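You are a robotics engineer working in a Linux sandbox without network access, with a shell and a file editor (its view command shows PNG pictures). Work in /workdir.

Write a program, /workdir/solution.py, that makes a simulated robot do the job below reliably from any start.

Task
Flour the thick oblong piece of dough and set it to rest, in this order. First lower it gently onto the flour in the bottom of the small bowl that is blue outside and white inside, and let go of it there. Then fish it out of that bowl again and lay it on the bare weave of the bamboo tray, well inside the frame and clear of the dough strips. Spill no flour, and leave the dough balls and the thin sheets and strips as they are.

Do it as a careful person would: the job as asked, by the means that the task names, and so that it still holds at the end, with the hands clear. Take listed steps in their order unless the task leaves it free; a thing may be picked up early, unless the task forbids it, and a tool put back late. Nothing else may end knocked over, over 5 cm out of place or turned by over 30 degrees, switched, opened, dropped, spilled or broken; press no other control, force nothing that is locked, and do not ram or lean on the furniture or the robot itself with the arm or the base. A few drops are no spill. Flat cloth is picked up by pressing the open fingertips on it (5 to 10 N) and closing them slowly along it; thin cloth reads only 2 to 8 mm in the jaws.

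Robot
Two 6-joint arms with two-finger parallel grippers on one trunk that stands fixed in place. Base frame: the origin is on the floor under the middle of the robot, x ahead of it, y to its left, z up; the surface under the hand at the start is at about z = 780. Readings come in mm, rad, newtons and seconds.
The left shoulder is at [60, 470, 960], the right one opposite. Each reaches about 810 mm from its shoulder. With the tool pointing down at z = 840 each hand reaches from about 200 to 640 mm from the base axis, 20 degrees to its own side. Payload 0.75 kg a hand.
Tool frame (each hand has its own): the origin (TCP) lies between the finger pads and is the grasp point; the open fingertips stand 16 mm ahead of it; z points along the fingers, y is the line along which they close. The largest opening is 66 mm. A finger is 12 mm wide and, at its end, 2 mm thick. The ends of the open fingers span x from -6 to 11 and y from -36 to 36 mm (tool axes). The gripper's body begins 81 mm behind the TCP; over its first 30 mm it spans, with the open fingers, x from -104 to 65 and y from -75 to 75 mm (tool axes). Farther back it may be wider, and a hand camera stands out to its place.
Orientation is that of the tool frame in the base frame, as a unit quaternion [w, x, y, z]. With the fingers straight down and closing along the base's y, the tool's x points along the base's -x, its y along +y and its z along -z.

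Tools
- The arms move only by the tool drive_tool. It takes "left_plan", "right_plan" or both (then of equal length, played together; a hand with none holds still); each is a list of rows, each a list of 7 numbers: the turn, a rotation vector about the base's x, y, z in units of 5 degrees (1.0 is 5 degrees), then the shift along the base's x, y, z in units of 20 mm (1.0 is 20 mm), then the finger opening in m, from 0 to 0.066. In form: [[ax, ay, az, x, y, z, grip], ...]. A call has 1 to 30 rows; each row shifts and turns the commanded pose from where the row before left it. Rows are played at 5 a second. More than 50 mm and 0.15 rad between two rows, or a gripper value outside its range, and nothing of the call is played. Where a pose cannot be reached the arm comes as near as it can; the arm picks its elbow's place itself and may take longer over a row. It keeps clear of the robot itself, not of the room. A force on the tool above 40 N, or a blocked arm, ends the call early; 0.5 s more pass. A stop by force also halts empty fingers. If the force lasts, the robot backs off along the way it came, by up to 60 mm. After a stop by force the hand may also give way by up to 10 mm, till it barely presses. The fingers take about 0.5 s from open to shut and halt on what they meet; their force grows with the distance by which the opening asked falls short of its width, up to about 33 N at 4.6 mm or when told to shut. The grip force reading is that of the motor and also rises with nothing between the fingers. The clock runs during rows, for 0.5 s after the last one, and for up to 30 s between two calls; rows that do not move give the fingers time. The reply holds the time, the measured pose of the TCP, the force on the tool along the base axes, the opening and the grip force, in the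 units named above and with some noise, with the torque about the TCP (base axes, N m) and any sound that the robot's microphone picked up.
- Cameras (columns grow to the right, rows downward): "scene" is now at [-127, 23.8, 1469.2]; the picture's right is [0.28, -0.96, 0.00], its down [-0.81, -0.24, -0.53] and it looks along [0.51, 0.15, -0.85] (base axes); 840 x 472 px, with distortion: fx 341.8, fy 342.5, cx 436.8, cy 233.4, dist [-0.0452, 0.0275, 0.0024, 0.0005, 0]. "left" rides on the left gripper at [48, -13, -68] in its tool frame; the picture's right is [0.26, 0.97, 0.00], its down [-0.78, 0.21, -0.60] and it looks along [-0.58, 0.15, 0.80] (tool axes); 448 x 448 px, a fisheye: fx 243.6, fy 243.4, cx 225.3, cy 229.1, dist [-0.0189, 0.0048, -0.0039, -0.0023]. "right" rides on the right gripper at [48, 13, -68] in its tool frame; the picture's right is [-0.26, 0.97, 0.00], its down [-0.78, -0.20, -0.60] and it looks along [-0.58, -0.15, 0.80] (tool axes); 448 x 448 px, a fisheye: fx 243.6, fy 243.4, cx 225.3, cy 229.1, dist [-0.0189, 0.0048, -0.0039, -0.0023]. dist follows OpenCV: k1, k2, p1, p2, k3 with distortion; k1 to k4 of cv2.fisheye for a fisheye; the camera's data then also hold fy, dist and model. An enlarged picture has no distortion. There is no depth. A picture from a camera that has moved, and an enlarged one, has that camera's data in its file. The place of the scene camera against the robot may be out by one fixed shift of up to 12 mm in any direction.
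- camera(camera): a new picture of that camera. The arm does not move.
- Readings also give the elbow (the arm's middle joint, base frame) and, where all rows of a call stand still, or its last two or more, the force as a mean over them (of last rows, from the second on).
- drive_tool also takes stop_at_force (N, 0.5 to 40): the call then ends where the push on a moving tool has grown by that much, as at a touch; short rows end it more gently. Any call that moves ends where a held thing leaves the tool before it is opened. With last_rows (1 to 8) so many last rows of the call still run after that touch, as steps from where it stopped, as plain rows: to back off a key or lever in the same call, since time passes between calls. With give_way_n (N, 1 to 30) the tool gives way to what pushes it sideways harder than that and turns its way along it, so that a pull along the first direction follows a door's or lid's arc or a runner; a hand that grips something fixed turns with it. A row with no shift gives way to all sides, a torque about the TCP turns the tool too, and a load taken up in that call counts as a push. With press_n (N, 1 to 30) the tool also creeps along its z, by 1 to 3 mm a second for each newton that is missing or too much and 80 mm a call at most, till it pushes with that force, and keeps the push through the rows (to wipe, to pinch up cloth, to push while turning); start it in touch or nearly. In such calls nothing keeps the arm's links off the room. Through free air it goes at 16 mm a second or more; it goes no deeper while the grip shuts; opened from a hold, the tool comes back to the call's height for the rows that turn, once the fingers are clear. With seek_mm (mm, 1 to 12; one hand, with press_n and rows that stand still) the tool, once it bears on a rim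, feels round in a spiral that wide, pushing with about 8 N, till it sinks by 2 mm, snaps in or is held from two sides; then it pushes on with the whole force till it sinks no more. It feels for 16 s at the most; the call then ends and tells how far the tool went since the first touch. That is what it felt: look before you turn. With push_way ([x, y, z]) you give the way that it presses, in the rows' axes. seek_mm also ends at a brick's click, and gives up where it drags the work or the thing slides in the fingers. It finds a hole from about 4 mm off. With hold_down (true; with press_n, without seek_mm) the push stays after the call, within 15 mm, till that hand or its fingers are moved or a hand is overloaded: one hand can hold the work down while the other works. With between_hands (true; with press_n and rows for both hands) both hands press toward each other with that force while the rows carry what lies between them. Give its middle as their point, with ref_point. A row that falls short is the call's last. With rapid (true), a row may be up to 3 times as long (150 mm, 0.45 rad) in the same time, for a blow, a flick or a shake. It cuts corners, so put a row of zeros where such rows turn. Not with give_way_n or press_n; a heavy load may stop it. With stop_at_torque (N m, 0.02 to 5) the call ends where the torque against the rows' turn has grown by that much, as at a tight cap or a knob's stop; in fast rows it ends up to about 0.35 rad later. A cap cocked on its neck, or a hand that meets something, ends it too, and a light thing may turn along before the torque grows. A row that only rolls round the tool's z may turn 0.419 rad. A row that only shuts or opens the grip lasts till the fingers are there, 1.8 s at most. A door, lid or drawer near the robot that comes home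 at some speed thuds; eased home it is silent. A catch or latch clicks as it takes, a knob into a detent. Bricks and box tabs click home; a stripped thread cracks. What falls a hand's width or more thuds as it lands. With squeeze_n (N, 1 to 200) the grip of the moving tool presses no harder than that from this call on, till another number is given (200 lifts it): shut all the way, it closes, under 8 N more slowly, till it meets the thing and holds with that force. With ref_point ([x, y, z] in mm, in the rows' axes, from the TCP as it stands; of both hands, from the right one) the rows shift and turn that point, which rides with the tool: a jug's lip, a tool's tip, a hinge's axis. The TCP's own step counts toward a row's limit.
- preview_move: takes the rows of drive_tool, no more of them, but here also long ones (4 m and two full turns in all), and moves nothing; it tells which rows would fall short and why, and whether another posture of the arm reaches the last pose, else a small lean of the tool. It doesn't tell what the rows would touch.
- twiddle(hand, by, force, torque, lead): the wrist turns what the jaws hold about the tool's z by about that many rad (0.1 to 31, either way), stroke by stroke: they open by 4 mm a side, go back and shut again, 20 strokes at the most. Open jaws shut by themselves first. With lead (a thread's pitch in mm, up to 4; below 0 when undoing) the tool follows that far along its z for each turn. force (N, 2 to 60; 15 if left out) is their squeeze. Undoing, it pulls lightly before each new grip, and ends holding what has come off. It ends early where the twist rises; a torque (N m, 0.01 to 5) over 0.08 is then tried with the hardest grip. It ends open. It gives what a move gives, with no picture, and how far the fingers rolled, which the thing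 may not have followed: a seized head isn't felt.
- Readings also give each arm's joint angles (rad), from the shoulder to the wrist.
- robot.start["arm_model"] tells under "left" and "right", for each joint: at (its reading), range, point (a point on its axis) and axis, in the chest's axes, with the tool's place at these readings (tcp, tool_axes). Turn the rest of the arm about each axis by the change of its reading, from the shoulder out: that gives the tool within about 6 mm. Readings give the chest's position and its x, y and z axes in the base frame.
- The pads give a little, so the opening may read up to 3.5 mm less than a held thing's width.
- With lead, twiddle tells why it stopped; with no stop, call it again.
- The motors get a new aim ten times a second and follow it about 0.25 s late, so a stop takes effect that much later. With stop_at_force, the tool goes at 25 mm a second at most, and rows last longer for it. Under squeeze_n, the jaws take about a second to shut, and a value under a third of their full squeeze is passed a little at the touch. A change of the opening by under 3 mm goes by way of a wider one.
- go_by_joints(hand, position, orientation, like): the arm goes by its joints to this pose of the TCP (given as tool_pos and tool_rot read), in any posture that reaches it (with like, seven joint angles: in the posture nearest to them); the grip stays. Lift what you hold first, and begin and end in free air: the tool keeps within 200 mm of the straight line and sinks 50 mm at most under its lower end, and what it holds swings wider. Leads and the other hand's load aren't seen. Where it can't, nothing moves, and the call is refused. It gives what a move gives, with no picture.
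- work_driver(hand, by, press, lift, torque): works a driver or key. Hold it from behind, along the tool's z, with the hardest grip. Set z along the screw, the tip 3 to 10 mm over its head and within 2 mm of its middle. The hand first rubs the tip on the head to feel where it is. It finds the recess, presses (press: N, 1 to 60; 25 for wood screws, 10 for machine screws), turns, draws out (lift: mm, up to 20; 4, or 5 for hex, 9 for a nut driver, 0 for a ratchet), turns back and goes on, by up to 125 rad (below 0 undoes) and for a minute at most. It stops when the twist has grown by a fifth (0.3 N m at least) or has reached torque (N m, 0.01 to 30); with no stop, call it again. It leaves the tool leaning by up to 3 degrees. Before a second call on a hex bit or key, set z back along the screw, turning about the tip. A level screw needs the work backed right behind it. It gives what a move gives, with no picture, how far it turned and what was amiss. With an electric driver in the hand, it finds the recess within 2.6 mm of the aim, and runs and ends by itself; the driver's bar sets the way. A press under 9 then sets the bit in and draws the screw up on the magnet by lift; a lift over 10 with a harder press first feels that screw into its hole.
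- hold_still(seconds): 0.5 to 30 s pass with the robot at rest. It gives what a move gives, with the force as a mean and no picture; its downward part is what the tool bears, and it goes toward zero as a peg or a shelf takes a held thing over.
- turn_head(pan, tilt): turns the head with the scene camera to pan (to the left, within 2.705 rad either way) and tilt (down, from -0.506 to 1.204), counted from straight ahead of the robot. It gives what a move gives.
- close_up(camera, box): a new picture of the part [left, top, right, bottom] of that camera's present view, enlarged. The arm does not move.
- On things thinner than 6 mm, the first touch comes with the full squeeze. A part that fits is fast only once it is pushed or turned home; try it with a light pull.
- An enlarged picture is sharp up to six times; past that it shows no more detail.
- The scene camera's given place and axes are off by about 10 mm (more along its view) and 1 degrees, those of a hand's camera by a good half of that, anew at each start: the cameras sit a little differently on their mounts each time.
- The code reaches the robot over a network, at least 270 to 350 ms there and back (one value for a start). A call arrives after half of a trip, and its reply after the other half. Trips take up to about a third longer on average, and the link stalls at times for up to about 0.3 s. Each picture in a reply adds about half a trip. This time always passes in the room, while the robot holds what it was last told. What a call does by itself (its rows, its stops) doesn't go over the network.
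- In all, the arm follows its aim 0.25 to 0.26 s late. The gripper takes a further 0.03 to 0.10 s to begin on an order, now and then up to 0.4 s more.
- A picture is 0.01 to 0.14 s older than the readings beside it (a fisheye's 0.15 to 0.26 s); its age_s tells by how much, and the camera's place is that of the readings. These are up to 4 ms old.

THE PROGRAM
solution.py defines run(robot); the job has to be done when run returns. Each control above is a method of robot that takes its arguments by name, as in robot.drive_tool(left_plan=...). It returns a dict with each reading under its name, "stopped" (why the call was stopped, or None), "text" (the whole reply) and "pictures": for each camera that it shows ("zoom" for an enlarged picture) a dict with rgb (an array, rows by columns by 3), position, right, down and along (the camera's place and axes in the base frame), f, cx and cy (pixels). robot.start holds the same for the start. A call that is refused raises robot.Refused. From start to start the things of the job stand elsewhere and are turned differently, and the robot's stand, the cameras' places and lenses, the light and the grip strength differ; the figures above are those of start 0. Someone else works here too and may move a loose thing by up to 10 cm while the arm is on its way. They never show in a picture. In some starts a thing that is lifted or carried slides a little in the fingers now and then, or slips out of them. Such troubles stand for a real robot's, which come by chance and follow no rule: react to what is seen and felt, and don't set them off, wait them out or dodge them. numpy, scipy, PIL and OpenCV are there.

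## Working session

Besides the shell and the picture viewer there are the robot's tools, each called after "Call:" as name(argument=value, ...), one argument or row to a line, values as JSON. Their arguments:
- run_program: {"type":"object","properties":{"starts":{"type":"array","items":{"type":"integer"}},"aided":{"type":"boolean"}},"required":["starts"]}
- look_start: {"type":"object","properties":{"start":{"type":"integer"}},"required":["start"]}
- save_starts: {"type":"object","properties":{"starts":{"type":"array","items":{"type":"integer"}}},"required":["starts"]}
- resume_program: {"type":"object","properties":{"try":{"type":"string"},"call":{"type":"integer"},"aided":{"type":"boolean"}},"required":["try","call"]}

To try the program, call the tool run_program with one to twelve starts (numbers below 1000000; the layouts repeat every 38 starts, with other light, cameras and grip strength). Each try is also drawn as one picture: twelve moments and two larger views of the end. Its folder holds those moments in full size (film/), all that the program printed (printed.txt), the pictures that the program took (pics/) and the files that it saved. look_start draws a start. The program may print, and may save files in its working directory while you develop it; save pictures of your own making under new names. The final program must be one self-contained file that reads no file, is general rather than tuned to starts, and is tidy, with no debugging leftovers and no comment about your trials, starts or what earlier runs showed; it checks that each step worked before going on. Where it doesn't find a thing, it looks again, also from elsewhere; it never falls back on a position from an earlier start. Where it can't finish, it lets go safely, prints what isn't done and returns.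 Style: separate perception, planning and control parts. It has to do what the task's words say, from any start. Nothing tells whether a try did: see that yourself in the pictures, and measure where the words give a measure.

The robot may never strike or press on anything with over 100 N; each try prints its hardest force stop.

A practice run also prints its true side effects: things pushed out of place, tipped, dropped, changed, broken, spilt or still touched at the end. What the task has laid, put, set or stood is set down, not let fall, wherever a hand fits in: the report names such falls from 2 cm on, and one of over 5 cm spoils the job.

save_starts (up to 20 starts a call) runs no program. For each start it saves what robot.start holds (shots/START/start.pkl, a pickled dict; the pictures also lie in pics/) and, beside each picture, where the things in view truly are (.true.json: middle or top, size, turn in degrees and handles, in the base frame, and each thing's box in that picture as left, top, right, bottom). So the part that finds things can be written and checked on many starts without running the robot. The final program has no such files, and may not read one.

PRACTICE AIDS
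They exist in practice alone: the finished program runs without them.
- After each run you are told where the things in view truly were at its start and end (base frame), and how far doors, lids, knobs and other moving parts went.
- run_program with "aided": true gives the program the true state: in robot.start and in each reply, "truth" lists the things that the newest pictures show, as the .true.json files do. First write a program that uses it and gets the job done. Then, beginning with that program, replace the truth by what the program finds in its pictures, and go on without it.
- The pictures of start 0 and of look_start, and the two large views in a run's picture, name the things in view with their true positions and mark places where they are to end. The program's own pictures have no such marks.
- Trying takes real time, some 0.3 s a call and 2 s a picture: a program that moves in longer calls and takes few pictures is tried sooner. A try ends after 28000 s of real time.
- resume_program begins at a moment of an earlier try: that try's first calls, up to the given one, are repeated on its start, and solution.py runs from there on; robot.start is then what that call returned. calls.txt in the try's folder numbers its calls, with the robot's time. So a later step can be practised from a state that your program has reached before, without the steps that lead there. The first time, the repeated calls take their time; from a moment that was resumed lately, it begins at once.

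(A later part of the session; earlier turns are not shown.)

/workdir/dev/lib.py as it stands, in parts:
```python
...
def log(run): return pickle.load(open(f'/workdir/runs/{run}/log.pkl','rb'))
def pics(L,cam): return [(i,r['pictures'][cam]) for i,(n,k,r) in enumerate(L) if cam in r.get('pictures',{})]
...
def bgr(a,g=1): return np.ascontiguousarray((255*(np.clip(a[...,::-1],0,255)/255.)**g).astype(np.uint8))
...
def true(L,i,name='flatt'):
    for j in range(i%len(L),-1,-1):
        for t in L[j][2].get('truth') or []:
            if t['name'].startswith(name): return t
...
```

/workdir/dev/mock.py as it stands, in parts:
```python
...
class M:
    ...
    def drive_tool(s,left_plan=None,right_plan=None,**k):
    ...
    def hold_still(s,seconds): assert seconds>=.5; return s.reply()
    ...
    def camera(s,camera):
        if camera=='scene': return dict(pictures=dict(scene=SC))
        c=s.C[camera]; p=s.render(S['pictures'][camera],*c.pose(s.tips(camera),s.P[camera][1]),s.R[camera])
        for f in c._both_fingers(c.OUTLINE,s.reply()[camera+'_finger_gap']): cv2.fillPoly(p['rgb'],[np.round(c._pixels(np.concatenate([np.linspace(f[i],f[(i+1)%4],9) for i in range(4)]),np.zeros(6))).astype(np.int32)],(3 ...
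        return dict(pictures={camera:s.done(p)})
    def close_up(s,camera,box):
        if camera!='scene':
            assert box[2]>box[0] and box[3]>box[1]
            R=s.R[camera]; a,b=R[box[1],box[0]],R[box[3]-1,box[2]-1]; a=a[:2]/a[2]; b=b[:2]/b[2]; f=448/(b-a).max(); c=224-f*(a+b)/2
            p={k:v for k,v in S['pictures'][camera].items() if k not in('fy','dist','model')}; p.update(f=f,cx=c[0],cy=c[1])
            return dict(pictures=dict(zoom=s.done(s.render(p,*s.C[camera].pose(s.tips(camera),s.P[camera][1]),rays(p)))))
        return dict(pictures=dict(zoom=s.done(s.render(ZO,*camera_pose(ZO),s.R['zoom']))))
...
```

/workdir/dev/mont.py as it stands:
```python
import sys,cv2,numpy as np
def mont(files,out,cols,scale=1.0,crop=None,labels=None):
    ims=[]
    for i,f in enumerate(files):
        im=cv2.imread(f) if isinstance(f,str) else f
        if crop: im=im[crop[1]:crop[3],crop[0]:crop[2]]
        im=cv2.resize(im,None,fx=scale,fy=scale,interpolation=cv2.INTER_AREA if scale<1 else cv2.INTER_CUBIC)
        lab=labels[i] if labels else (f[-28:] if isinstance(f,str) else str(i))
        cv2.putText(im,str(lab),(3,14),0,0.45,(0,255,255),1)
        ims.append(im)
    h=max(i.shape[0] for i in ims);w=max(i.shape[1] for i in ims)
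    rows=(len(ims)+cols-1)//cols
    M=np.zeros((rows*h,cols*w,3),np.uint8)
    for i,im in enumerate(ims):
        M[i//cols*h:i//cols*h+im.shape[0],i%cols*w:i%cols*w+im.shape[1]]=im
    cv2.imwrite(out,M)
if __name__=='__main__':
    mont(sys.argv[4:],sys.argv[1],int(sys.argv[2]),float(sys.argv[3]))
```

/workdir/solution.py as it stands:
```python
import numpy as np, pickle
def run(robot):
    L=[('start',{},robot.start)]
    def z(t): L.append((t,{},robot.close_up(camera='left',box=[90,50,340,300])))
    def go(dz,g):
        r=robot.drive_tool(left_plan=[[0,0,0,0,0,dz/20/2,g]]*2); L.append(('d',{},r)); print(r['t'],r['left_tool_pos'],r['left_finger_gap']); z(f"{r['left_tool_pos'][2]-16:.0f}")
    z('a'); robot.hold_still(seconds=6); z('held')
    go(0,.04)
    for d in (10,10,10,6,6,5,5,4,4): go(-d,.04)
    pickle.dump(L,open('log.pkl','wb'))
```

Call:
resume_program(
  try="030_start3",
  call=90,
)

```text
start 3: the program ran to its end; ended at 182 s after 23 calls; force stops 0; side effects: something was spilt; picture: runs/036_start3/film.png
truly, at the start (base frame, mm): flattened dough piece middle [427.0, -215.0, 784.0]; cereal bowl middle [303.0, 143.0, 814.0], turned -30.0 degrees; bamboo tray middle [680.0, 440.0, 796.0], turned -95.0 degrees; floury dough bowl middle [608.0, 58.0, 827.0], turned -90.0 degrees; dough lump middle [616.0, 74.0, 827.0]; purple spatula middle [522.0, -296.0, 784.0], turned -151.0 degrees
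truly, at the end (base frame, mm): flattened dough piece middle [305.0, 142.0, 803.0]; cereal bowl middle [303.0, 143.0, 814.0], turned -30.0 degrees; bamboo tray middle [680.0, 440.0, 796.0], turned -95.0 degrees; pasta machine crank middle [503.0, -495.0, 871.0], turned to -0.0 degrees (shut 0.0, open 360.0); floury dough bowl middle [608.0, 58.0, 827.0], turned -90.0 degrees; left wide noodle roller middle [563.0, -599.0, 887.0], turned to 0.0 degrees (shut 0.0, open 360.0); right wide noodle roller middle [562.0, -616.0, 887.0], turned to 0.0 degrees (shut 0.0, open 360.0); dough lump middle [616.0, 74.0, 827.0]; left fine noodle roller middle [561.0, -635.0, 887.0], turned to 0.0 degrees (shut 0.0, open 360.0); plain roller middle [566.0, -548.0, 880.0], turned to -0.0 degrees (shut 0.0, open 360.0); right fine noodle roller middle [560.0, -652.0, 887.0], turned to 0.0 degrees (shut 0.0, open 360.0); thickness dial middle [668.0, -536.0, 880.0], turned to 45.0 degrees (shut 0.0, open 270.0)
truly, parts that move: pasta machine crank turns from 0 (shut) to 360 (open) degrees: -0 at the start, -0 to -0 on the way, -0 at the end; left wide noodle roller turns from 0 (shut) to 360 (open) degrees: 0 at the start, 0 to 0 on the way, 0 at the end; right wide noodle roller turns from 0 (shut) to 360 (open) degrees: 0 at the start, 0 to 0 on the way, 0 at the end; left fine noodle roller turns from 0 (shut) to 360 (open) degrees: 0 at the start, 0 to 0 on the way, 0 at the end; plain roller turns from 0 (shut) to 360 (open) degrees: -0 at the start, -0 to -0 on the way, -0 at the end; right fine noodle roller turns from 0 (shut) to 360 (open) degrees: 0 at the start, 0 to 0 on the way, 0 at the end; thickness dial turns from 0 (shut) to 270 (open) degrees: 45 at the start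, 45 to 45 on the way, 45 at the end
165.0 [302.1, 139.3, 887.0] 40.1
166.7 [303.0, 138.7, 877.8] 40.1
168.6 [302.3, 139.3, 868.6] 40.1
170.5 [303.4, 138.2, 858.2] 40.1
172.4 [302.9, 138.9, 852.8] 40.1
174.3 [303.0, 138.5, 846.0] 40.1
176.2 [302.8, 139.0, 840.4] 40.1
178.0 [302.9, 139.0, 835.2] 40.1
179.9 [303.2, 138.8, 831.7] 40.1
181.7 [302.9, 138.4, 827.4] 40.1
```

```bash
cd /workdir/dev; cat > zs.py <<'EOF'
from lib import *
L=log(sys.argv[1]); Z=pics(L,'zoom')
mont([bgr(p['rgb']) for i,p in Z],'/tmp/m.png',4,float(sys.argv[2]) if len(sys.argv)>2 else .7,labels=[f'{i} {L[i][0]}' for i,p in Z])
EOF
python zs.py 036_start3; tail -3 ../runs/036_start3/printed.txt
```

```text
178.0 [302.9, 139.0, 835.2] 40.1
179.9 [303.2, 138.8, 831.7] 40.1
181.7 [302.9, 138.4, 827.4] 40.1
```

View /tmp/m.png

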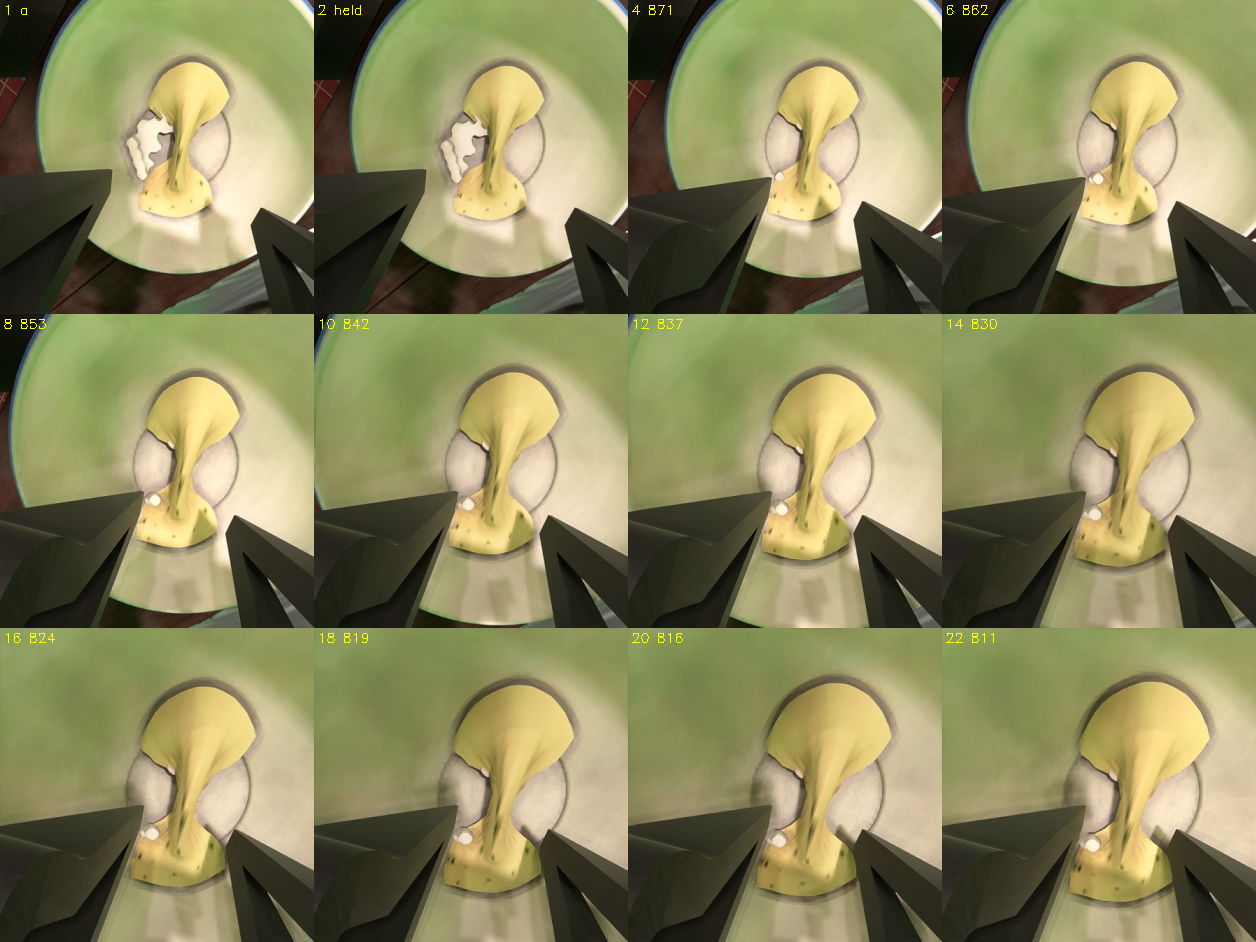

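```bash
cd /workdir && cat > dev/y_base.py <<'EOF'
import numpy as np, pickle
def run(robot):
    L=[('start',{},robot.start)]; S={'r':robot.start}
    p=robot.camera(camera='scene')['pictures']['scene']
    d=np.array([*BW,800.])-p['position']; zz=d@p['along']; u=p['cx']+p['f']*(d@p['right'])/zz; v=p['cy']+p['f']*(d@p['down'])/zz
    def z(t='',head=True,hand=False):
        r=S['r']; t=f"{t} t{r['t']:.0f} z{r[SIDE+'_tool_pos'][2]-16:.0f} g{r[SIDE+'_finger_gap']:.0f}"
        if hand: L.append((t,{},robot.close_up(camera=SIDE,box=[110,70,320,280])))
        if head: L.append((t,{},robot.close_up(camera='scene',box=[int(u-40),int(v-23),int(u+40),int(v+23)])))
        for T in L[-1][2].get('truth') or []:
            if T['name'].startswith('flatt'): print('   D',T['centre'],T['top_z'])
    def go(dz,g,n=2,dx=0,dy=0,**k):
        r=robot.drive_tool(**{SIDE+'_plan':[[0,0,0,dx/20/n,dy/20/n,dz/20/n,g/1000]]*n},**k); L.append(('d',{},r)); S['r']=r
        print(r['t'],r[SIDE+'_tool_pos'],r[SIDE+'_finger_gap'],r[SIDE+'_finger_force'],r['stopped'])
    def hold(s): S['r']=robot.hold_still(seconds=s)
    try: main(go,z,hold,S)
    finally: pickle.dump(L,open('log.pkl','wb')); print('\n'*3000)
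EOF
cat dev/y_base.py > solution.py; cat >> solution.py <<'EOF'
SIDE='left'; BW=(303,143)
def main(go,z,hold,S):
    z(); go(-20,2.5,4); z()
    for d in (4,2,2,2): go(-d,2.5); z()
    for g in (10,20,30,40): go(0,g,squeeze_n=25); z()
    hold(3); z('held')
    for d in (15,15,15,15,15,15): go(d,40); z()
    for d in (25,15,15): go(-d,40); z()
EOF
```

```text
(no output)
```

Call:
resume_program(
  try="030_start3",
  call=78,
  aided=true,
)

```text
start 3: the program ran to its end; ended at 173 s after 40 calls; force stops 0; side effects: none; picture: runs/037_start3/film.png
truly, at the start (base frame, mm): flattened dough piece middle [427.0, -215.0, 784.0]; cereal bowl middle [303.0, 143.0, 814.0], turned -30.0 degrees; bamboo tray middle [680.0, 440.0, 796.0], turned -95.0 degrees; floury dough bowl middle [608.0, 58.0, 827.0], turned -90.0 degrees; dough lump middle [616.0, 74.0, 827.0]; purple spatula middle [522.0, -296.0, 784.0], turned -151.0 degrees
truly, at the end (base frame, mm): flattened dough piece middle [304.0, 142.0, 804.0]; cereal bowl middle [303.0, 143.0, 814.0], turned -30.0 degrees; bamboo tray middle [680.0, 440.0, 796.0], turned -95.0 degrees; pasta machine crank middle [503.0, -495.0, 871.0], turned to -0.0 degrees (shut 0.0, open 360.0); floury dough bowl middle [608.0, 58.0, 827.0], turned -90.0 degrees; left wide noodle roller middle [563.0, -599.0, 887.0], turned to 0.0 degrees (shut 0.0, open 360.0); right wide noodle roller middle [562.0, -616.0, 887.0], turned to 0.0 degrees (shut 0.0, open 360.0); dough lump middle [616.0, 74.0, 827.0]; left fine noodle roller middle [561.0, -635.0, 887.0], turned to 0.0 degrees (shut 0.0, open 360.0); plain roller middle [566.0, -548.0, 880.0], turned to -0.0 degrees (shut 0.0, open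 360.0); right fine noodle roller middle [560.0, -652.0, 887.0], turned to 0.0 degrees (shut 0.0, open 360.0); thickness dial middle [668.0, -536.0, 880.0], turned to 45.0 degrees (shut 0.0, open 270.0)
truly, parts that move: pasta machine crank turns from 0 (shut) to 360 (open) degrees: -0 at the start, -0 to -0 on the way, -0 at the end; right wide noodle roller turns from 0 (shut) to 360 (open) degrees: 0 at the start, 0 to 0 on the way, 0 at the end; plain roller turns from 0 (shut) to 360 (open) degrees: -0 at the start, -0 to -0 on the way, -0 at the end; right fine noodle roller turns from 0 (shut) to 360 (open) degrees: 0 at the start, 0 to 0 on the way, 0 at the end; thickness dial turns from 0 (shut) to 270 (open) degrees: 45 at the start, 45 to 45 on the way, 45 at the end; left wide noodle roller turns from 0 (shut) to 360 (open) degrees: 0 at the start, 0 to 0 on the way, 0 at the end; left fine noodle roller turns from 0 (shut) to 360 (open) degrees: 0 at the start, 0 to 0 on the way, 0 at the end
```

```bash
cd /workdir/dev; cat > zs.py <<'EOF'
from lib import *
L=log(sys.argv[1]); Z=pics(L,'zoom')
def cr(a):
    h,w=a.shape[:2]; return a if w==h else a[:,(w-h)//2:(w+h)//2]
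mont([cv2.resize(bgr(cr(p['rgb'])),(448,448)) for i,p in Z],'/tmp/m.png',int(sys.argv[3]) if len(sys.argv)>3 else 5,float(sys.argv[2]) if len(sys.argv)>2 else .6,labels=[f'{L[i][0]}' for i,p in Z])
EOF
python zs.py 037_start3; grep -v '^$' ../runs/037_start3/printed.txt | paste - - | cut -c1-120
```

```text
   D [306.0, 141.0, 837.0] 864.0	135.0 [304.6, 141.6, 829.2] 2.7 10.4 None
   D [306.0, 141.0, 817.0] 844.0	136.9 [304.7, 141.4, 824.9] 2.7 10.7 None
   D [306.0, 141.0, 813.0] 840.0	138.8 [304.8, 142.0, 823.1] 2.7 10.5 None
   D [306.0, 142.0, 812.0] 838.0	140.7 [304.8, 141.6, 820.9] 2.7 10.9 None
   D [306.0, 141.0, 810.0] 836.0	142.6 [304.7, 141.8, 819.2] 2.7 11.0 None
   D [306.0, 141.0, 809.0] 834.0	145.5 [304.5, 141.9, 818.9] 9.5 0.1 None
   D [305.0, 142.0, 805.0] 829.0	147.6 [304.5, 141.9, 819.0] 20.4 0.1 None
   D [304.0, 142.0, 804.0] 827.0	149.8 [304.5, 142.0, 818.9] 30.2 0.0 None
   D [304.0, 142.0, 804.0] 826.0	151.6 [304.5, 142.0, 819.0] 40.4 0.0 None
   D [304.0, 142.0, 804.0] 826.0	   D [304.0, 142.0, 804.0] 826.0
157.9 [301.2, 147.4, 819.0] 40.4 0.3 None	   D [304.0, 142.0, 804.0] 826.0
159.8 [300.2, 148.3, 831.8] 40.4 0.0 None	   D [304.0, 142.0, 804.0] 826.0
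161.7 [300.5, 147.7, 846.0] 40.4 0.0 None	   D [304.0, 142.0, 804.0] 826.0
163.6 [301.0, 146.8, 860.7] 40.4 0.0 None	   D [304.0, 142.0, 804.0] 826.0
165.4 [301.2, 146.9, 876.0] 40.4 0.0 None	   D [304.0, 142.0, 804.0] 826.0
167.3 [301.6, 146.2, 891.2] 40.4 0.1 None	   D [304.0, 142.0, 804.0] 826.0
169.1 [305.3, 141.0, 885.7] 40.4 0.1 None	   D [304.0, 142.0, 804.0] 826.0
170.9 [305.2, 141.8, 870.1] 40.4 0.1 None	   D [304.0, 142.0, 804.0] 826.0
172.7 [305.2, 142.0, 854.2] 40.4 0.1 None	   D [304.0, 142.0, 804.0] 826.0
```

View /tmp/m.png

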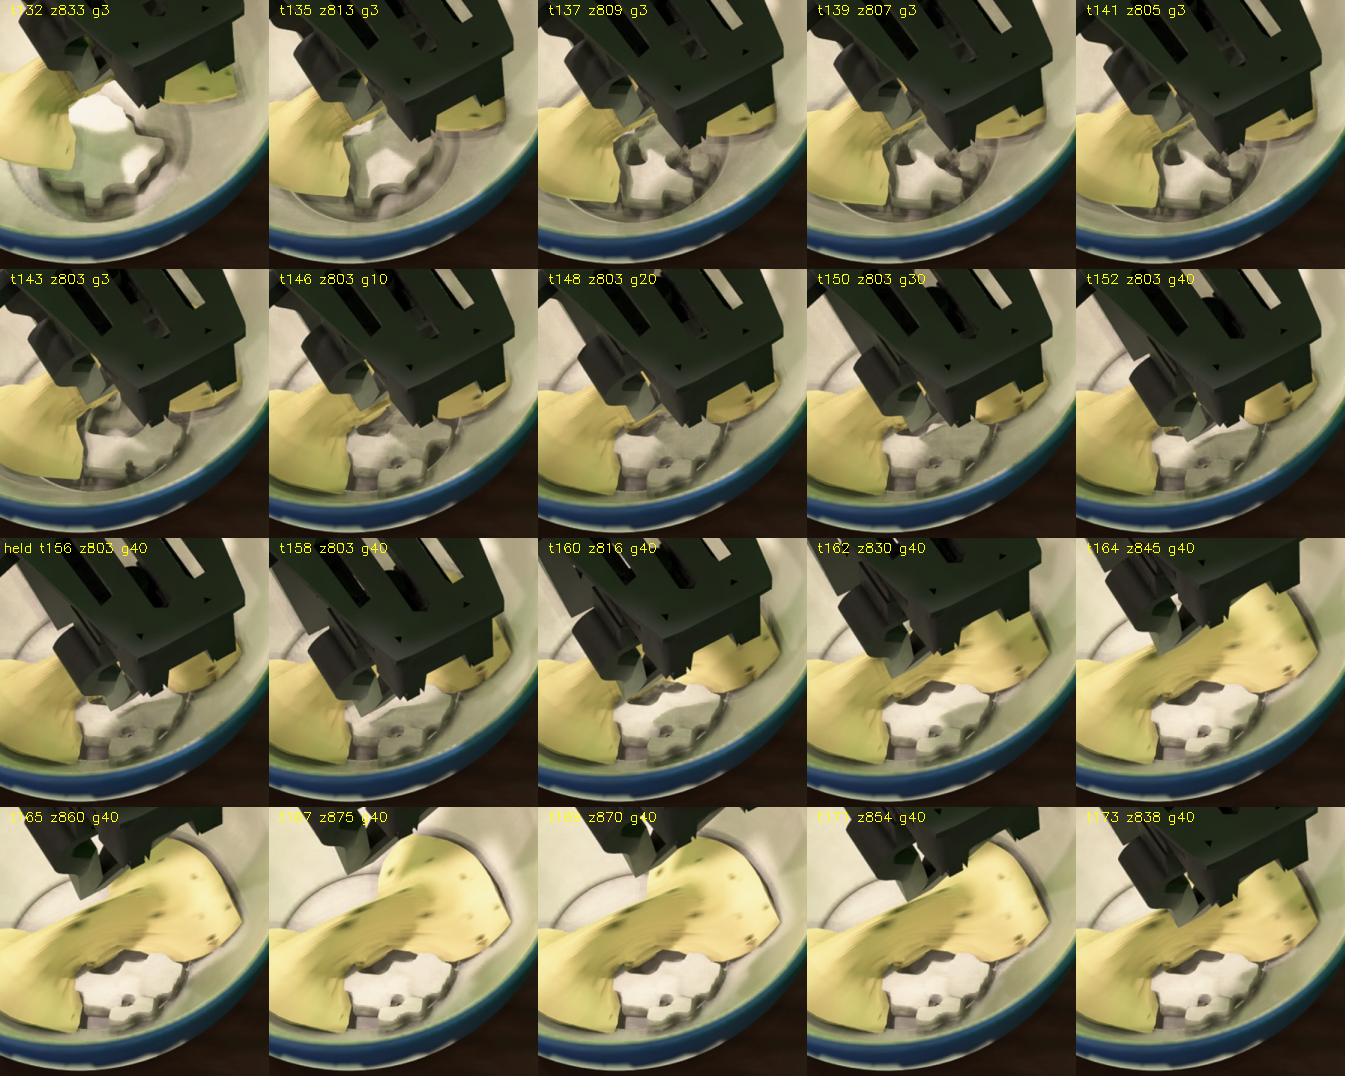

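```bash
cd /workdir && cat dev/y_base.py > solution.py; cat >> solution.py <<'EOF'
SIDE='left'; BW=(303,143)
def main(go,z,hold,S):
    go(-20,2.5,4); go(-8,2.5); go(-2,2.5)
    for g in (10,25,40): go(0,g,squeeze_n=25)
    z()
    go(85,40,10); z(); go(0,66); z(); go(0,40); z(); go(-45,40,4); z()
    for d in (60,75,100,150):
        go(d,40,5); z(); go(-d,40,6); z()
    go(100,40,5); go(0,40,8,dy=300); z(); go(0,40,8,dy=-300); z(); go(-100,40,8); z()
EOF
```

```text
(no output)
```

Call:
resume_program(
  try="030_start3",
  call=78,
  aided=true,
)

```text
start 3: the program ran to its end; ended at 185 s after 39 calls; force stops 0; side effects: none; picture: runs/038_start3/film.png
truly, at the start (base frame, mm): flattened dough piece middle [427.0, -215.0, 784.0]; cereal bowl middle [303.0, 143.0, 814.0], turned -30.0 degrees; bamboo tray middle [680.0, 440.0, 796.0], turned -95.0 degrees; floury dough bowl middle [608.0, 58.0, 827.0], turned -90.0 degrees; dough lump middle [616.0, 74.0, 827.0]; purple spatula middle [522.0, -296.0, 784.0], turned -151.0 degrees
truly, at the end (base frame, mm): flattened dough piece middle [304.0, 142.0, 804.0]; cereal bowl middle [303.0, 143.0, 814.0], turned -30.0 degrees; bamboo tray middle [680.0, 440.0, 796.0], turned -95.0 degrees; pasta machine crank middle [503.0, -495.0, 871.0], turned to -0.0 degrees (shut 0.0, open 360.0); floury dough bowl middle [608.0, 58.0, 827.0], turned -90.0 degrees; left wide noodle roller middle [563.0, -599.0, 887.0], turned to 0.0 degrees (shut 0.0, open 360.0); right wide noodle roller middle [562.0, -616.0, 887.0], turned to 0.0 degrees (shut 0.0, open 360.0); dough lump middle [616.0, 74.0, 827.0]; left fine noodle roller middle [561.0, -635.0, 887.0], turned to 0.0 degrees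 (shut 0.0, open 360.0); plain roller middle [566.0, -548.0, 880.0], turned to -0.0 degrees (shut 0.0, open 360.0); right fine noodle roller middle [560.0, -652.0, 887.0], turned to 0.0 degrees (shut 0.0, open 360.0); thickness dial middle [668.0, -536.0, 880.0], turned to 45.0 degrees (shut 0.0, open 270.0)
truly, parts that move: pasta machine crank turns from 0 (shut) to 360 (open) degrees: -0 at the start, -0 to -0 on the way, -0 at the end; left wide noodle roller turns from 0 (shut) to 360 (open) degrees: 0 at the start, 0 to 0 on the way, 0 at the end; right wide noodle roller turns from 0 (shut) to 360 (open) degrees: 0 at the start, 0 to 0 on the way, 0 at the end; left fine noodle roller turns from 0 (shut) to 360 (open) degrees: 0 at the start, 0 to 0 on the way, 0 at the end; plain roller turns from 0 (shut) to 360 (open) degrees: -0 at the start, -0 to -0 on the way, -0 at the end; right fine noodle roller turns from 0 (shut) to 360 (open) degrees: 0 at the start, 0 to 0 on the way, 0 at the end; thickness dial turns from 0 (shut) to 270 (open) degrees: 45 at the start, 45 to 45 on the way, 45 at the end
```

```bash
cd /workdir/dev; python zs.py 038_start3 .55 6
```

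```text
(no output)
```

View /tmp/m.png

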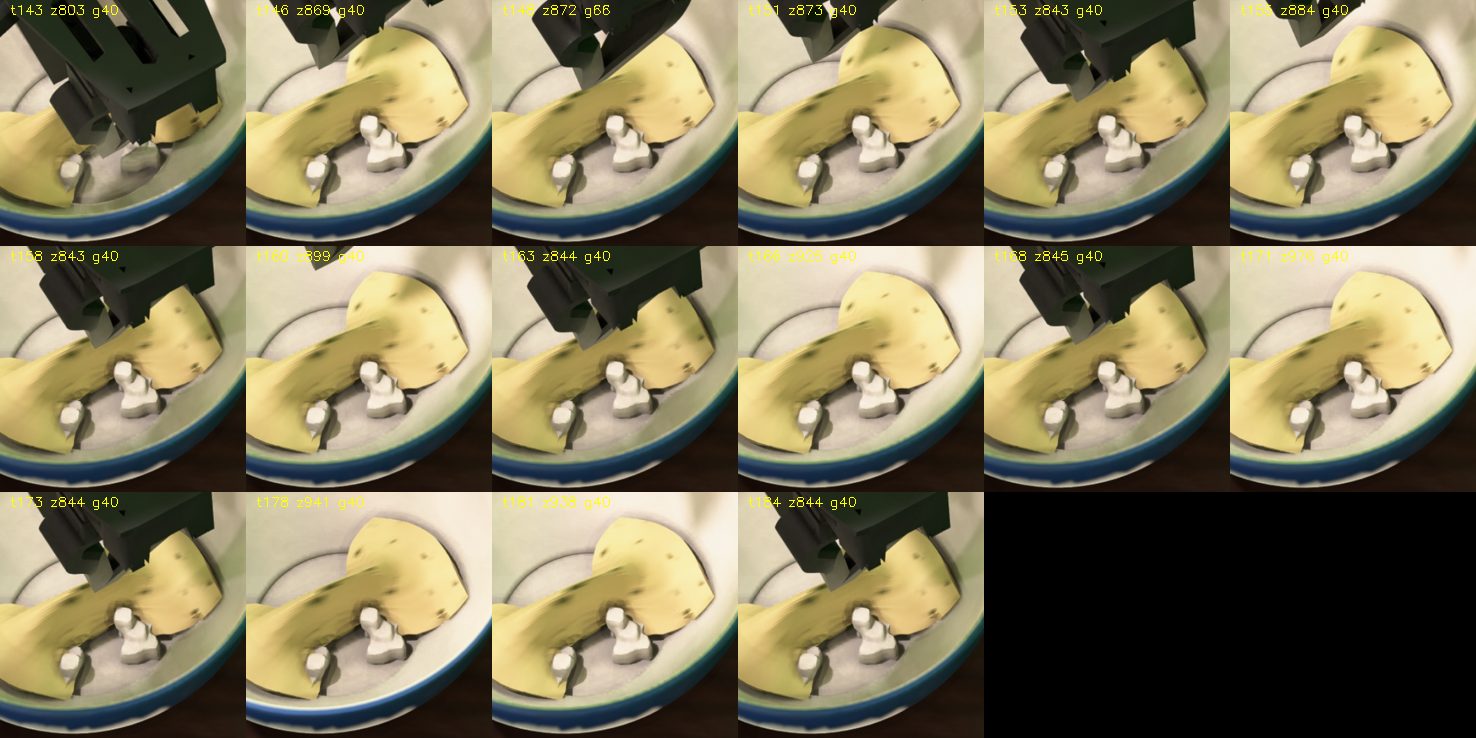

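```bash
cd /workdir && cat dev/y_base.py > solution.py; cat >> solution.py <<'EOF'
SIDE='left'; BW=(303,143)
def main(go,z,hold,S):
    z(); go(0,66,10); z('still rows'); go(20,66,3); z(); go(0,40); z(); go(0,66); z()
    go(-20,66,3); z()
    for k in range(6): go(-5,66,1); z()
    go(0,40); z()
EOF
cd dev; python - <<'EOF'
from lib import *
for r,idx in (('030_start3',(0,78,81,82,83,85,87,90,92,93,94,97)),):
    L=log(r)
    for i in idx: print(i,{k:v for k,v in true(L,i).items() if k not in('name','box','boxes')})
EOF
```

```text
0 {'centre': [427.0, -215.0, 784.0], 'corners': [[450.0, -182.0, 788.0], [401.0, -182.0, 782.0], [397.0, -245.0, 782.0], [446.0, -251.0, 788.0]], 'top_z': 789.0}
78 {'centre': [306.0, 141.0, 837.0], 'corners': [[345.0, 124.0, 828.0], [287.0, 184.0, 838.0], [266.0, 168.0, 839.0], [318.0, 95.0, 824.0]], 'top_z': 864.0}
81 {'centre': [306.0, 141.0, 809.0], 'corners': [[346.0, 124.0, 806.0], [288.0, 184.0, 807.0], [266.0, 168.0, 809.0], [314.0, 94.0, 806.0]], 'top_z': 834.0}
82 {'centre': [305.0, 142.0, 804.0], 'corners': [[346.0, 131.0, 802.0], [287.0, 185.0, 805.0], [264.0, 163.0, 799.0], [314.0, 94.0, 806.0]], 'top_z': 827.0}
83 {'centre': [305.0, 142.0, 804.0], 'corners': [[346.0, 131.0, 802.0], [288.0, 185.0, 805.0], [264.0, 163.0, 799.0], [317.0, 94.0, 805.0]], 'top_z': 826.0}
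85 {'centre': [305.0, 142.0, 804.0], 'corners': [[346.0, 131.0, 802.0], [288.0, 185.0, 805.0], [264.0, 163.0, 799.0], [317.0, 94.0, 805.0]], 'top_z': 826.0}
87 {'centre': [305.0, 142.0, 804.0], 'corners': [[346.0, 131.0, 802.0], [288.0, 185.0, 805.0], [264.0, 163.0, 799.0], [317.0, 94.0, 805.0]], 'top_z': 826.0}
90 {'centre': [305.0, 142.0, 804.0], 'corners': [[346.0, 131.0, 802.0], [288.0, 185.0, 805.0], [264.0, 163.0, 799.0], [317.0, 94.0, 805.0]], 'top_z': 826.0}
92 {'centre': [305.0, 142.0, 804.0], 'corners': [[346.0, 131.0, 802.0], [288.0, 185.0, 805.0], [264.0, 163.0, 799.0], [317.0, 94.0, 805.0]], 'top_z': 826.0}
93 {'centre': [305.0, 142.0, 804.0], 'corners': [[346.0, 131.0, 802.0], [294.0, 185.0, 801.0], [264.0, 163.0, 799.0], [317.0, 94.0, 805.0]], 'top_z': 826.0}
94 {'centre': [305.0, 142.0, 803.0], 'corners': [[346.0, 131.0, 802.0], [294.0, 185.0, 801.0], [264.0, 163.0, 799.0], [317.0, 94.0, 805.0]], 'top_z': 825.0}
97 {'centre': [305.0, 142.0, 803.0], 'corners': [[346.0, 131.0, 802.0], [294.0, 185.0, 801.0], [264.0, 163.0, 799.0], [317.0, 94.0, 805.0]], 'top_z': 825.0}
```

Call:
resume_program(
  try="030_start3",
  call=90,
  aided=true,
)

```text
start 3: the program ran to its end; ended at 181 s after 26 calls; force stops 0; side effects: spilled 3 ml or g; something was spilt; picture: runs/039_start3/film.png
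truly, at the start (base frame, mm): flattened dough piece middle [427.0, -215.0, 784.0]; cereal bowl middle [303.0, 143.0, 814.0], turned -30.0 degrees; bamboo tray middle [680.0, 440.0, 796.0], turned -95.0 degrees; floury dough bowl middle [608.0, 58.0, 827.0], turned -90.0 degrees; dough lump middle [616.0, 74.0, 827.0]; purple spatula middle [522.0, -296.0, 784.0], turned -151.0 degrees
truly, at the end (base frame, mm): flattened dough piece middle [305.0, 141.0, 803.0]; cereal bowl middle [303.0, 143.0, 814.0], turned -30.0 degrees; bamboo tray middle [680.0, 440.0, 796.0], turned -95.0 degrees; pasta machine crank middle [503.0, -495.0, 871.0], turned to -0.0 degrees (shut 0.0, open 360.0); left wide noodle roller middle [563.0, -599.0, 887.0], turned to 0.0 degrees (shut 0.0, open 360.0); right wide noodle roller middle [562.0, -616.0, 887.0], turned to 0.0 degrees (shut 0.0, open 360.0); floury dough bowl middle [608.0, 58.0, 827.0], turned -90.0 degrees; left fine noodle roller middle [561.0, -635.0, 887.0], turned to 0.0 degrees (shut 0.0, open 360.0); plain roller middle [566.0, -548.0, 880.0], turned to -0.0 degrees (shut 0.0, open 360.0); dough lump middle [616.0, 74.0, 827.0]; right fine noodle roller middle [560.0, -652.0, 887.0], turned to 0.0 degrees (shut 0.0, open 360.0); thickness dial middle [668.0, -536.0, 880.0], turned to 45.0 degrees (shut 0.0, open 270.0)
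truly, parts that move: pasta machine crank turns from 0 (shut) to 360 (open) degrees: -0 at the start, -0 to -0 on the way, -0 at the end; left wide noodle roller turns from 0 (shut) to 360 (open) degrees: 0 at the start, 0 to 0 on the way, 0 at the end; right wide noodle roller turns from 0 (shut) to 360 (open) degrees: 0 at the start, 0 to 0 on the way, 0 at the end; left fine noodle roller turns from 0 (shut) to 360 (open) degrees: 0 at the start, 0 to 0 on the way, 0 at the end; plain roller turns from 0 (shut) to 360 (open) degrees: -0 at the start, -0 to -0 on the way, -0 at the end; right fine noodle roller turns from 0 (shut) to 360 (open) degrees: 0 at the start, 0 to 0 on the way, 0 at the end; thickness dial turns from 0 (shut) to 270 (open) degrees: 45 at the start, 45 to 45 on the way, 45 at the end
```

```bash
cd /workdir/dev; python zs.py 039_start3 .45 7
```

```text
(no output)
```

View /tmp/m.png

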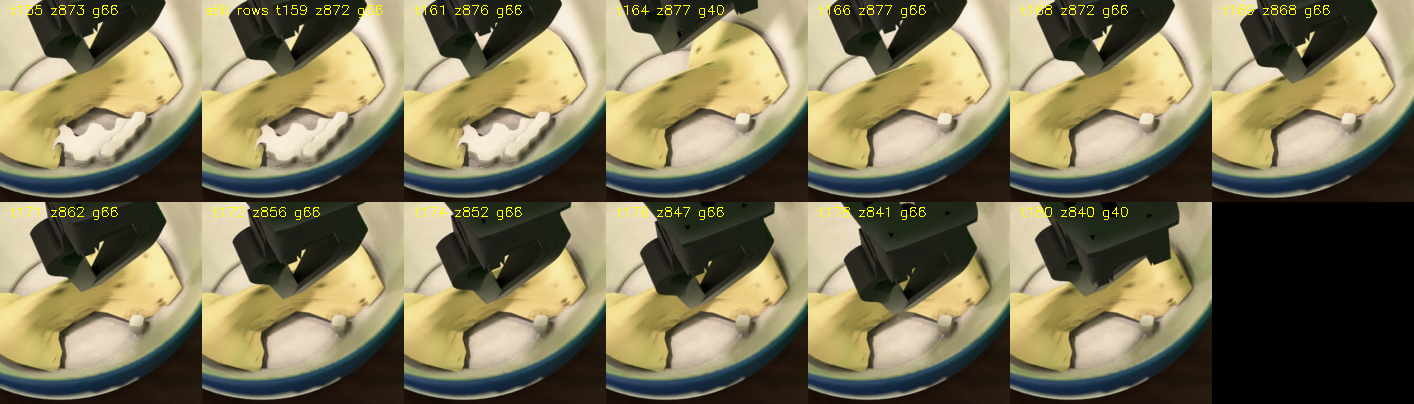

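```bash
cd /workdir && cat dev/y_base.py > solution.py; cat >> solution.py <<'EOF'
SIDE='left'; BW=(303,143)
def main(go,z,hold,S):
    for k in range(4): go(-11,66,3); z()
    for g in (62,58,54,50,46,42,38): go(0,g,1); z()
    for k in range(3): go(-7,38,3); z()
EOF
```

```text
(no output)
```

Call:
resume_program(
  try="030_start3",
  call=90,
  aided=true,
)

```text
start 3: the program ran to its end; ended at 184 s after 29 calls; force stops 0; side effects: none; picture: runs/040_start3/film.png
truly, at the start (base frame, mm): flattened dough piece middle [427.0, -215.0, 784.0]; cereal bowl middle [303.0, 143.0, 814.0], turned -30.0 degrees; bamboo tray middle [680.0, 440.0, 796.0], turned -95.0 degrees; floury dough bowl middle [608.0, 58.0, 827.0], turned -90.0 degrees; dough lump middle [616.0, 74.0, 827.0]; purple spatula middle [522.0, -296.0, 784.0], turned -151.0 degrees
truly, at the end (base frame, mm): flattened dough piece middle [305.0, 142.0, 804.0]; cereal bowl middle [303.0, 143.0, 814.0], turned -30.0 degrees; bamboo tray middle [680.0, 440.0, 796.0], turned -95.0 degrees; pasta machine crank middle [503.0, -495.0, 871.0], turned to -0.0 degrees (shut 0.0, open 360.0); floury dough bowl middle [608.0, 58.0, 827.0], turned -90.0 degrees; left wide noodle roller middle [563.0, -599.0, 887.0], turned to 0.0 degrees (shut 0.0, open 360.0); right wide noodle roller middle [562.0, -616.0, 887.0], turned to 0.0 degrees (shut 0.0, open 360.0); dough lump middle [616.0, 74.0, 827.0]; left fine noodle roller middle [561.0, -635.0, 887.0], turned to 0.0 degrees (shut 0.0, open 360.0); plain roller middle [566.0, -548.0, 880.0], turned to -0.0 degrees (shut 0.0, open 360.0); right fine noodle roller middle [560.0, -652.0, 887.0], turned to 0.0 degrees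 (shut 0.0, open 360.0); thickness dial middle [668.0, -536.0, 880.0], turned to 45.0 degrees (shut 0.0, open 270.0)
truly, parts that move: pasta machine crank turns from 0 (shut) to 360 (open) degrees: -0 at the start, -0 to -0 on the way, -0 at the end; left wide noodle roller turns from 0 (shut) to 360 (open) degrees: 0 at the start, 0 to 0 on the way, 0 at the end; right wide noodle roller turns from 0 (shut) to 360 (open) degrees: 0 at the start, 0 to 0 on the way, 0 at the end; left fine noodle roller turns from 0 (shut) to 360 (open) degrees: 0 at the start, 0 to 0 on the way, 0 at the end; plain roller turns from 0 (shut) to 360 (open) degrees: -0 at the start, -0 to -0 on the way, -0 at the end; right fine noodle roller turns from 0 (shut) to 360 (open) degrees: 0 at the start, 0 to 0 on the way, 0 at the end; thickness dial turns from 0 (shut) to 270 (open) degrees: 45 at the start, 45 to 45 on the way, 45 at the end
```

```bash
cd /workdir/dev; python zs.py 040_start3 .45 7; grep -v '^$' ../runs/040_start3/printed.txt | paste - - | cut -c1-120
```

```text
157.1 [303.5, 139.1, 877.3] 66.0 0.0 None	   D [305.0, 142.0, 804.0] 826.0
159.2 [303.2, 139.2, 865.4] 66.0 0.0 None	   D [305.0, 142.0, 804.0] 826.0
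161.3 [303.1, 139.1, 855.0] 66.0 0.0 None	   D [305.0, 142.0, 804.0] 826.0
163.5 [303.4, 138.7, 843.4] 66.0 0.1 None	   D [305.0, 142.0, 804.0] 826.0
165.1 [302.7, 138.8, 842.6] 61.8 0.1 None	   D [305.0, 142.0, 804.0] 826.0
167.2 [301.7, 139.1, 842.2] 57.8 0.0 None	   D [305.0, 142.0, 804.0] 826.0
168.9 [301.9, 139.3, 841.9] 54.0 0.0 None	   D [305.0, 142.0, 804.0] 826.0
171.0 [301.6, 139.0, 841.5] 49.9 0.1 None	   D [305.0, 142.0, 804.0] 826.0
173.1 [301.9, 139.2, 841.2] 46.2 0.0 None	   D [305.0, 142.0, 804.0] 826.0
174.9 [302.3, 139.5, 840.9] 42.0 0.0 None	   D [305.0, 142.0, 804.0] 826.0
176.7 [301.4, 139.5, 840.6] 37.8 0.1 None	   D [305.0, 142.0, 804.0] 826.0
178.7 [302.2, 138.6, 836.7] 37.8 0.0 None	   D [305.0, 142.0, 804.0] 826.0
180.8 [302.5, 138.1, 830.0] 37.8 0.1 None	   D [305.0, 142.0, 804.0] 826.0
182.9 [302.4, 138.6, 821.9] 37.8 0.0 None	   D [305.0, 142.0, 804.0] 826.0
```

View /tmp/m.png

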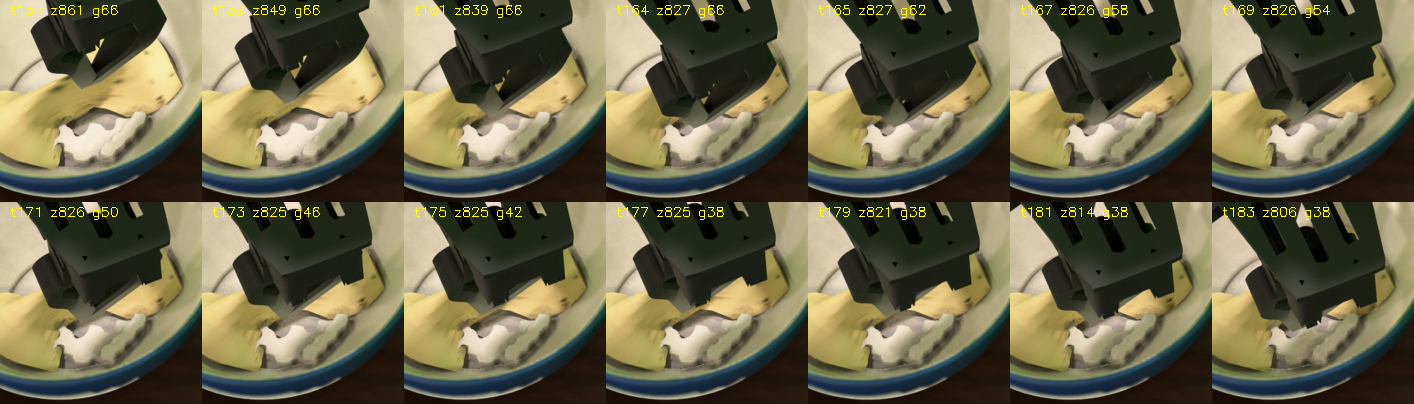

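```bash
cd /workdir && cat >> dev/y_base.py <<'EOF'
EOF
python - <<'EOF'
s=open('/workdir/dev/y_base.py').read()
s=s.replace("    def hold(s)","""    def jaw(a,b,st=4,**k):
        gs=np.linspace(a,b,int(np.ceil(abs(a-b)/st))+1)[1:]
        r=robot.drive_tool(**{SIDE+'_plan':[[0,0,0,0,0,0,float(g)/1000] for g in gs]},**k); L.append(('d',{},r)); S['r']=r
        print(r['t'],r[SIDE+'_tool_pos'],r[SIDE+'_finger_gap'],r[SIDE+'_finger_force'],r['stopped'])
    S['jaw']=jaw
    def hold(s)""")
open('/workdir/dev/y_base.py','w').write(s)
EOF
cat dev/y_base.py > solution.py; cat >> solution.py <<'EOF'
SIDE='left'; BW=(303,143)
def main(go,z,hold,S):
    jaw=S['jaw']
    jaw(66,38); z(); go(-67,38,10); z()
    for g in (38,30,22,14): jaw(g,g-8); z()
    go(0,2.5,squeeze_n=3); z()
    go(25,2.5,5); z(); go(15,2.5,3); z(); go(60,2.5,6); go(0,2.5,6,dy=130); z()
EOF
```

```text
(no output)
```

Call:
resume_program(
  try="030_start3",
  call=90,
  aided=true,
)

```text
start 3: the program ran to its end; ended at 182 s after 22 calls; force stops 0; side effects: dough piece is still touched; something was spilt; picture: runs/041_start3/film.png
truly, at the start (base frame, mm): flattened dough piece middle [427.0, -215.0, 784.0]; cereal bowl middle [303.0, 143.0, 814.0], turned -30.0 degrees; bamboo tray middle [680.0, 440.0, 796.0], turned -95.0 degrees; floury dough bowl middle [608.0, 58.0, 827.0], turned -90.0 degrees; dough lump middle [616.0, 74.0, 827.0]; purple spatula middle [522.0, -296.0, 784.0], turned -151.0 degrees
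truly, at the end (base frame, mm): flattened dough piece middle [301.0, 270.0, 896.0]; cereal bowl middle [303.0, 143.0, 814.0], turned -30.0 degrees; bamboo tray middle [680.0, 440.0, 796.0], turned -95.0 degrees; pasta machine crank middle [503.0, -495.0, 871.0], turned to -0.0 degrees (shut 0.0, open 360.0); left wide noodle roller middle [563.0, -599.0, 887.0], turned to 0.0 degrees (shut 0.0, open 360.0); right wide noodle roller middle [562.0, -616.0, 887.0], turned to 0.0 degrees (shut 0.0, open 360.0); left fine noodle roller middle [561.0, -635.0, 887.0], turned to 0.0 degrees (shut 0.0, open 360.0); plain roller middle [566.0, -548.0, 880.0], turned to -0.0 degrees (shut 0.0, open 360.0); right fine noodle roller middle [560.0, -652.0, 887.0], turned to 0.0 degrees (shut 0.0, open 360.0); dough lump middle [616.0, 74.0, 827.0]; floury dough bowl middle [608.0, 58.0, 827.0], turned -90.0 degrees; thickness dial middle [668.0, -536.0, 880.0], turned to 45.0 degrees (shut 0.0, open 270.0)
truly, parts that move: pasta machine crank turns from 0 (shut) to 360 (open) degrees: -0 at the start, -0 to -0 on the way, -0 at the end; left wide noodle roller turns from 0 (shut) to 360 (open) degrees: 0 at the start, 0 to 0 on the way, 0 at the end; right wide noodle roller turns from 0 (shut) to 360 (open) degrees: 0 at the start, 0 to 0 on the way, 0 at the end; left fine noodle roller turns from 0 (shut) to 360 (open) degrees: 0 at the start, 0 to 0 on the way, 0 at the end; plain roller turns from 0 (shut) to 360 (open) degrees: -0 at the start, -0 to -0 on the way, -0 at the end; right fine noodle roller turns from 0 (shut) to 360 (open) degrees: 0 at the start, 0 to 0 on the way, 0 at the end; thickness dial turns from 0 (shut) to 270 (open) degrees: 45 at the start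, 45 to 45 on the way, 45 at the end
```

```bash
cd /workdir/dev; python zs.py 041_start3 .55 5; grep -v '^$' ../runs/041_start3/printed.txt | cut -c1-120
```

```text
158.2 [302.1, 139.4, 886.9] 37.7 0.0 None
   D [305.0, 142.0, 804.0] 826.0
161.6 [302.6, 138.4, 821.3] 37.7 0.1 None
   D [305.0, 142.0, 804.0] 826.0
163.8 [301.6, 138.6, 820.0] 30.0 0.1 None
   D [305.0, 142.0, 803.0] 826.0
165.5 [301.7, 138.9, 818.7] 22.0 0.0 None
   D [305.0, 142.0, 803.0] 826.0
167.4 [300.8, 138.8, 818.2] 13.8 0.1 None
   D [303.0, 141.0, 803.0] 826.0
169.7 [300.4, 139.2, 817.9] 6.3 0.7 None
   D [302.0, 141.0, 803.0] 826.0
172.0 [300.9, 139.9, 817.8] 3.9 3.0 None
   D [302.0, 141.0, 803.0] 827.0
174.4 [296.6, 145.1, 827.4] 3.9 3.6 None
   D [298.0, 147.0, 811.0] 838.0
176.5 [296.7, 144.8, 842.3] 3.9 3.5 None
   D [298.0, 146.0, 825.0] 852.0
179.2 [298.7, 142.3, 901.4] 3.9 3.3 None
181.3 [299.9, 267.1, 913.9] 3.9 3.1 None
   D [301.0, 270.0, 896.0] 924.0
```

View /tmp/m.png

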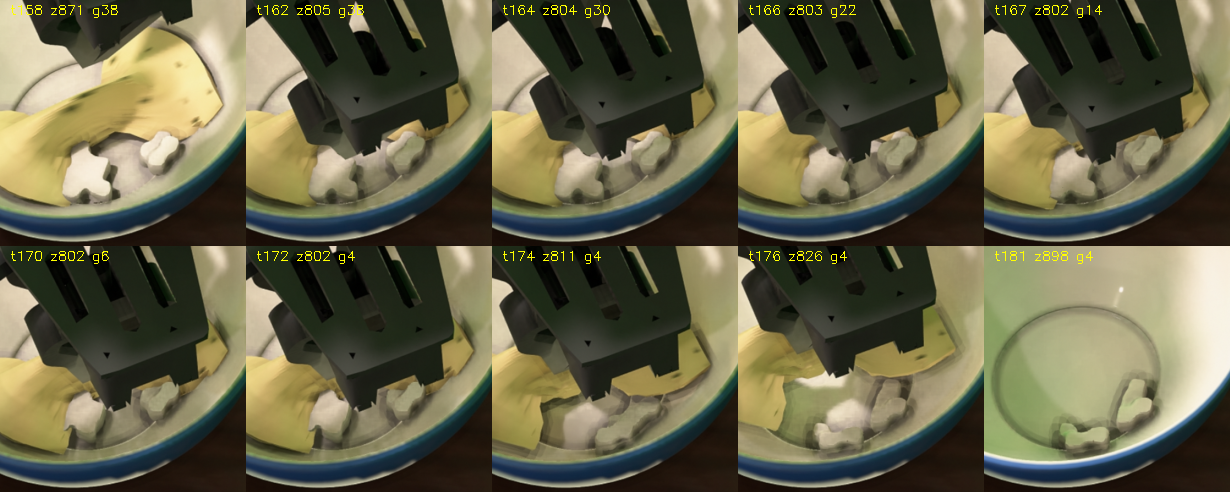

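```bash
cd /workdir && cat dev/y_base.py > solution.py; cat >> solution.py <<'EOF'
SIDE='left'; BW=(303,143)
def main(go,z,hold,S):
    jaw=S['jaw']
    go(-45,66,8); z(); go(0,38); z(); go(0,66); z()
    go(150,66,10); z(); go(0,38); z(); go(-130,38,12); z()
    go(0,66); go(60,66,6); z()
    for g in (62,58,54,50,46): go(0,g,1); z()
    go(0,66); z(); go(0,30); z()
EOF
```

```text
(no output)
```

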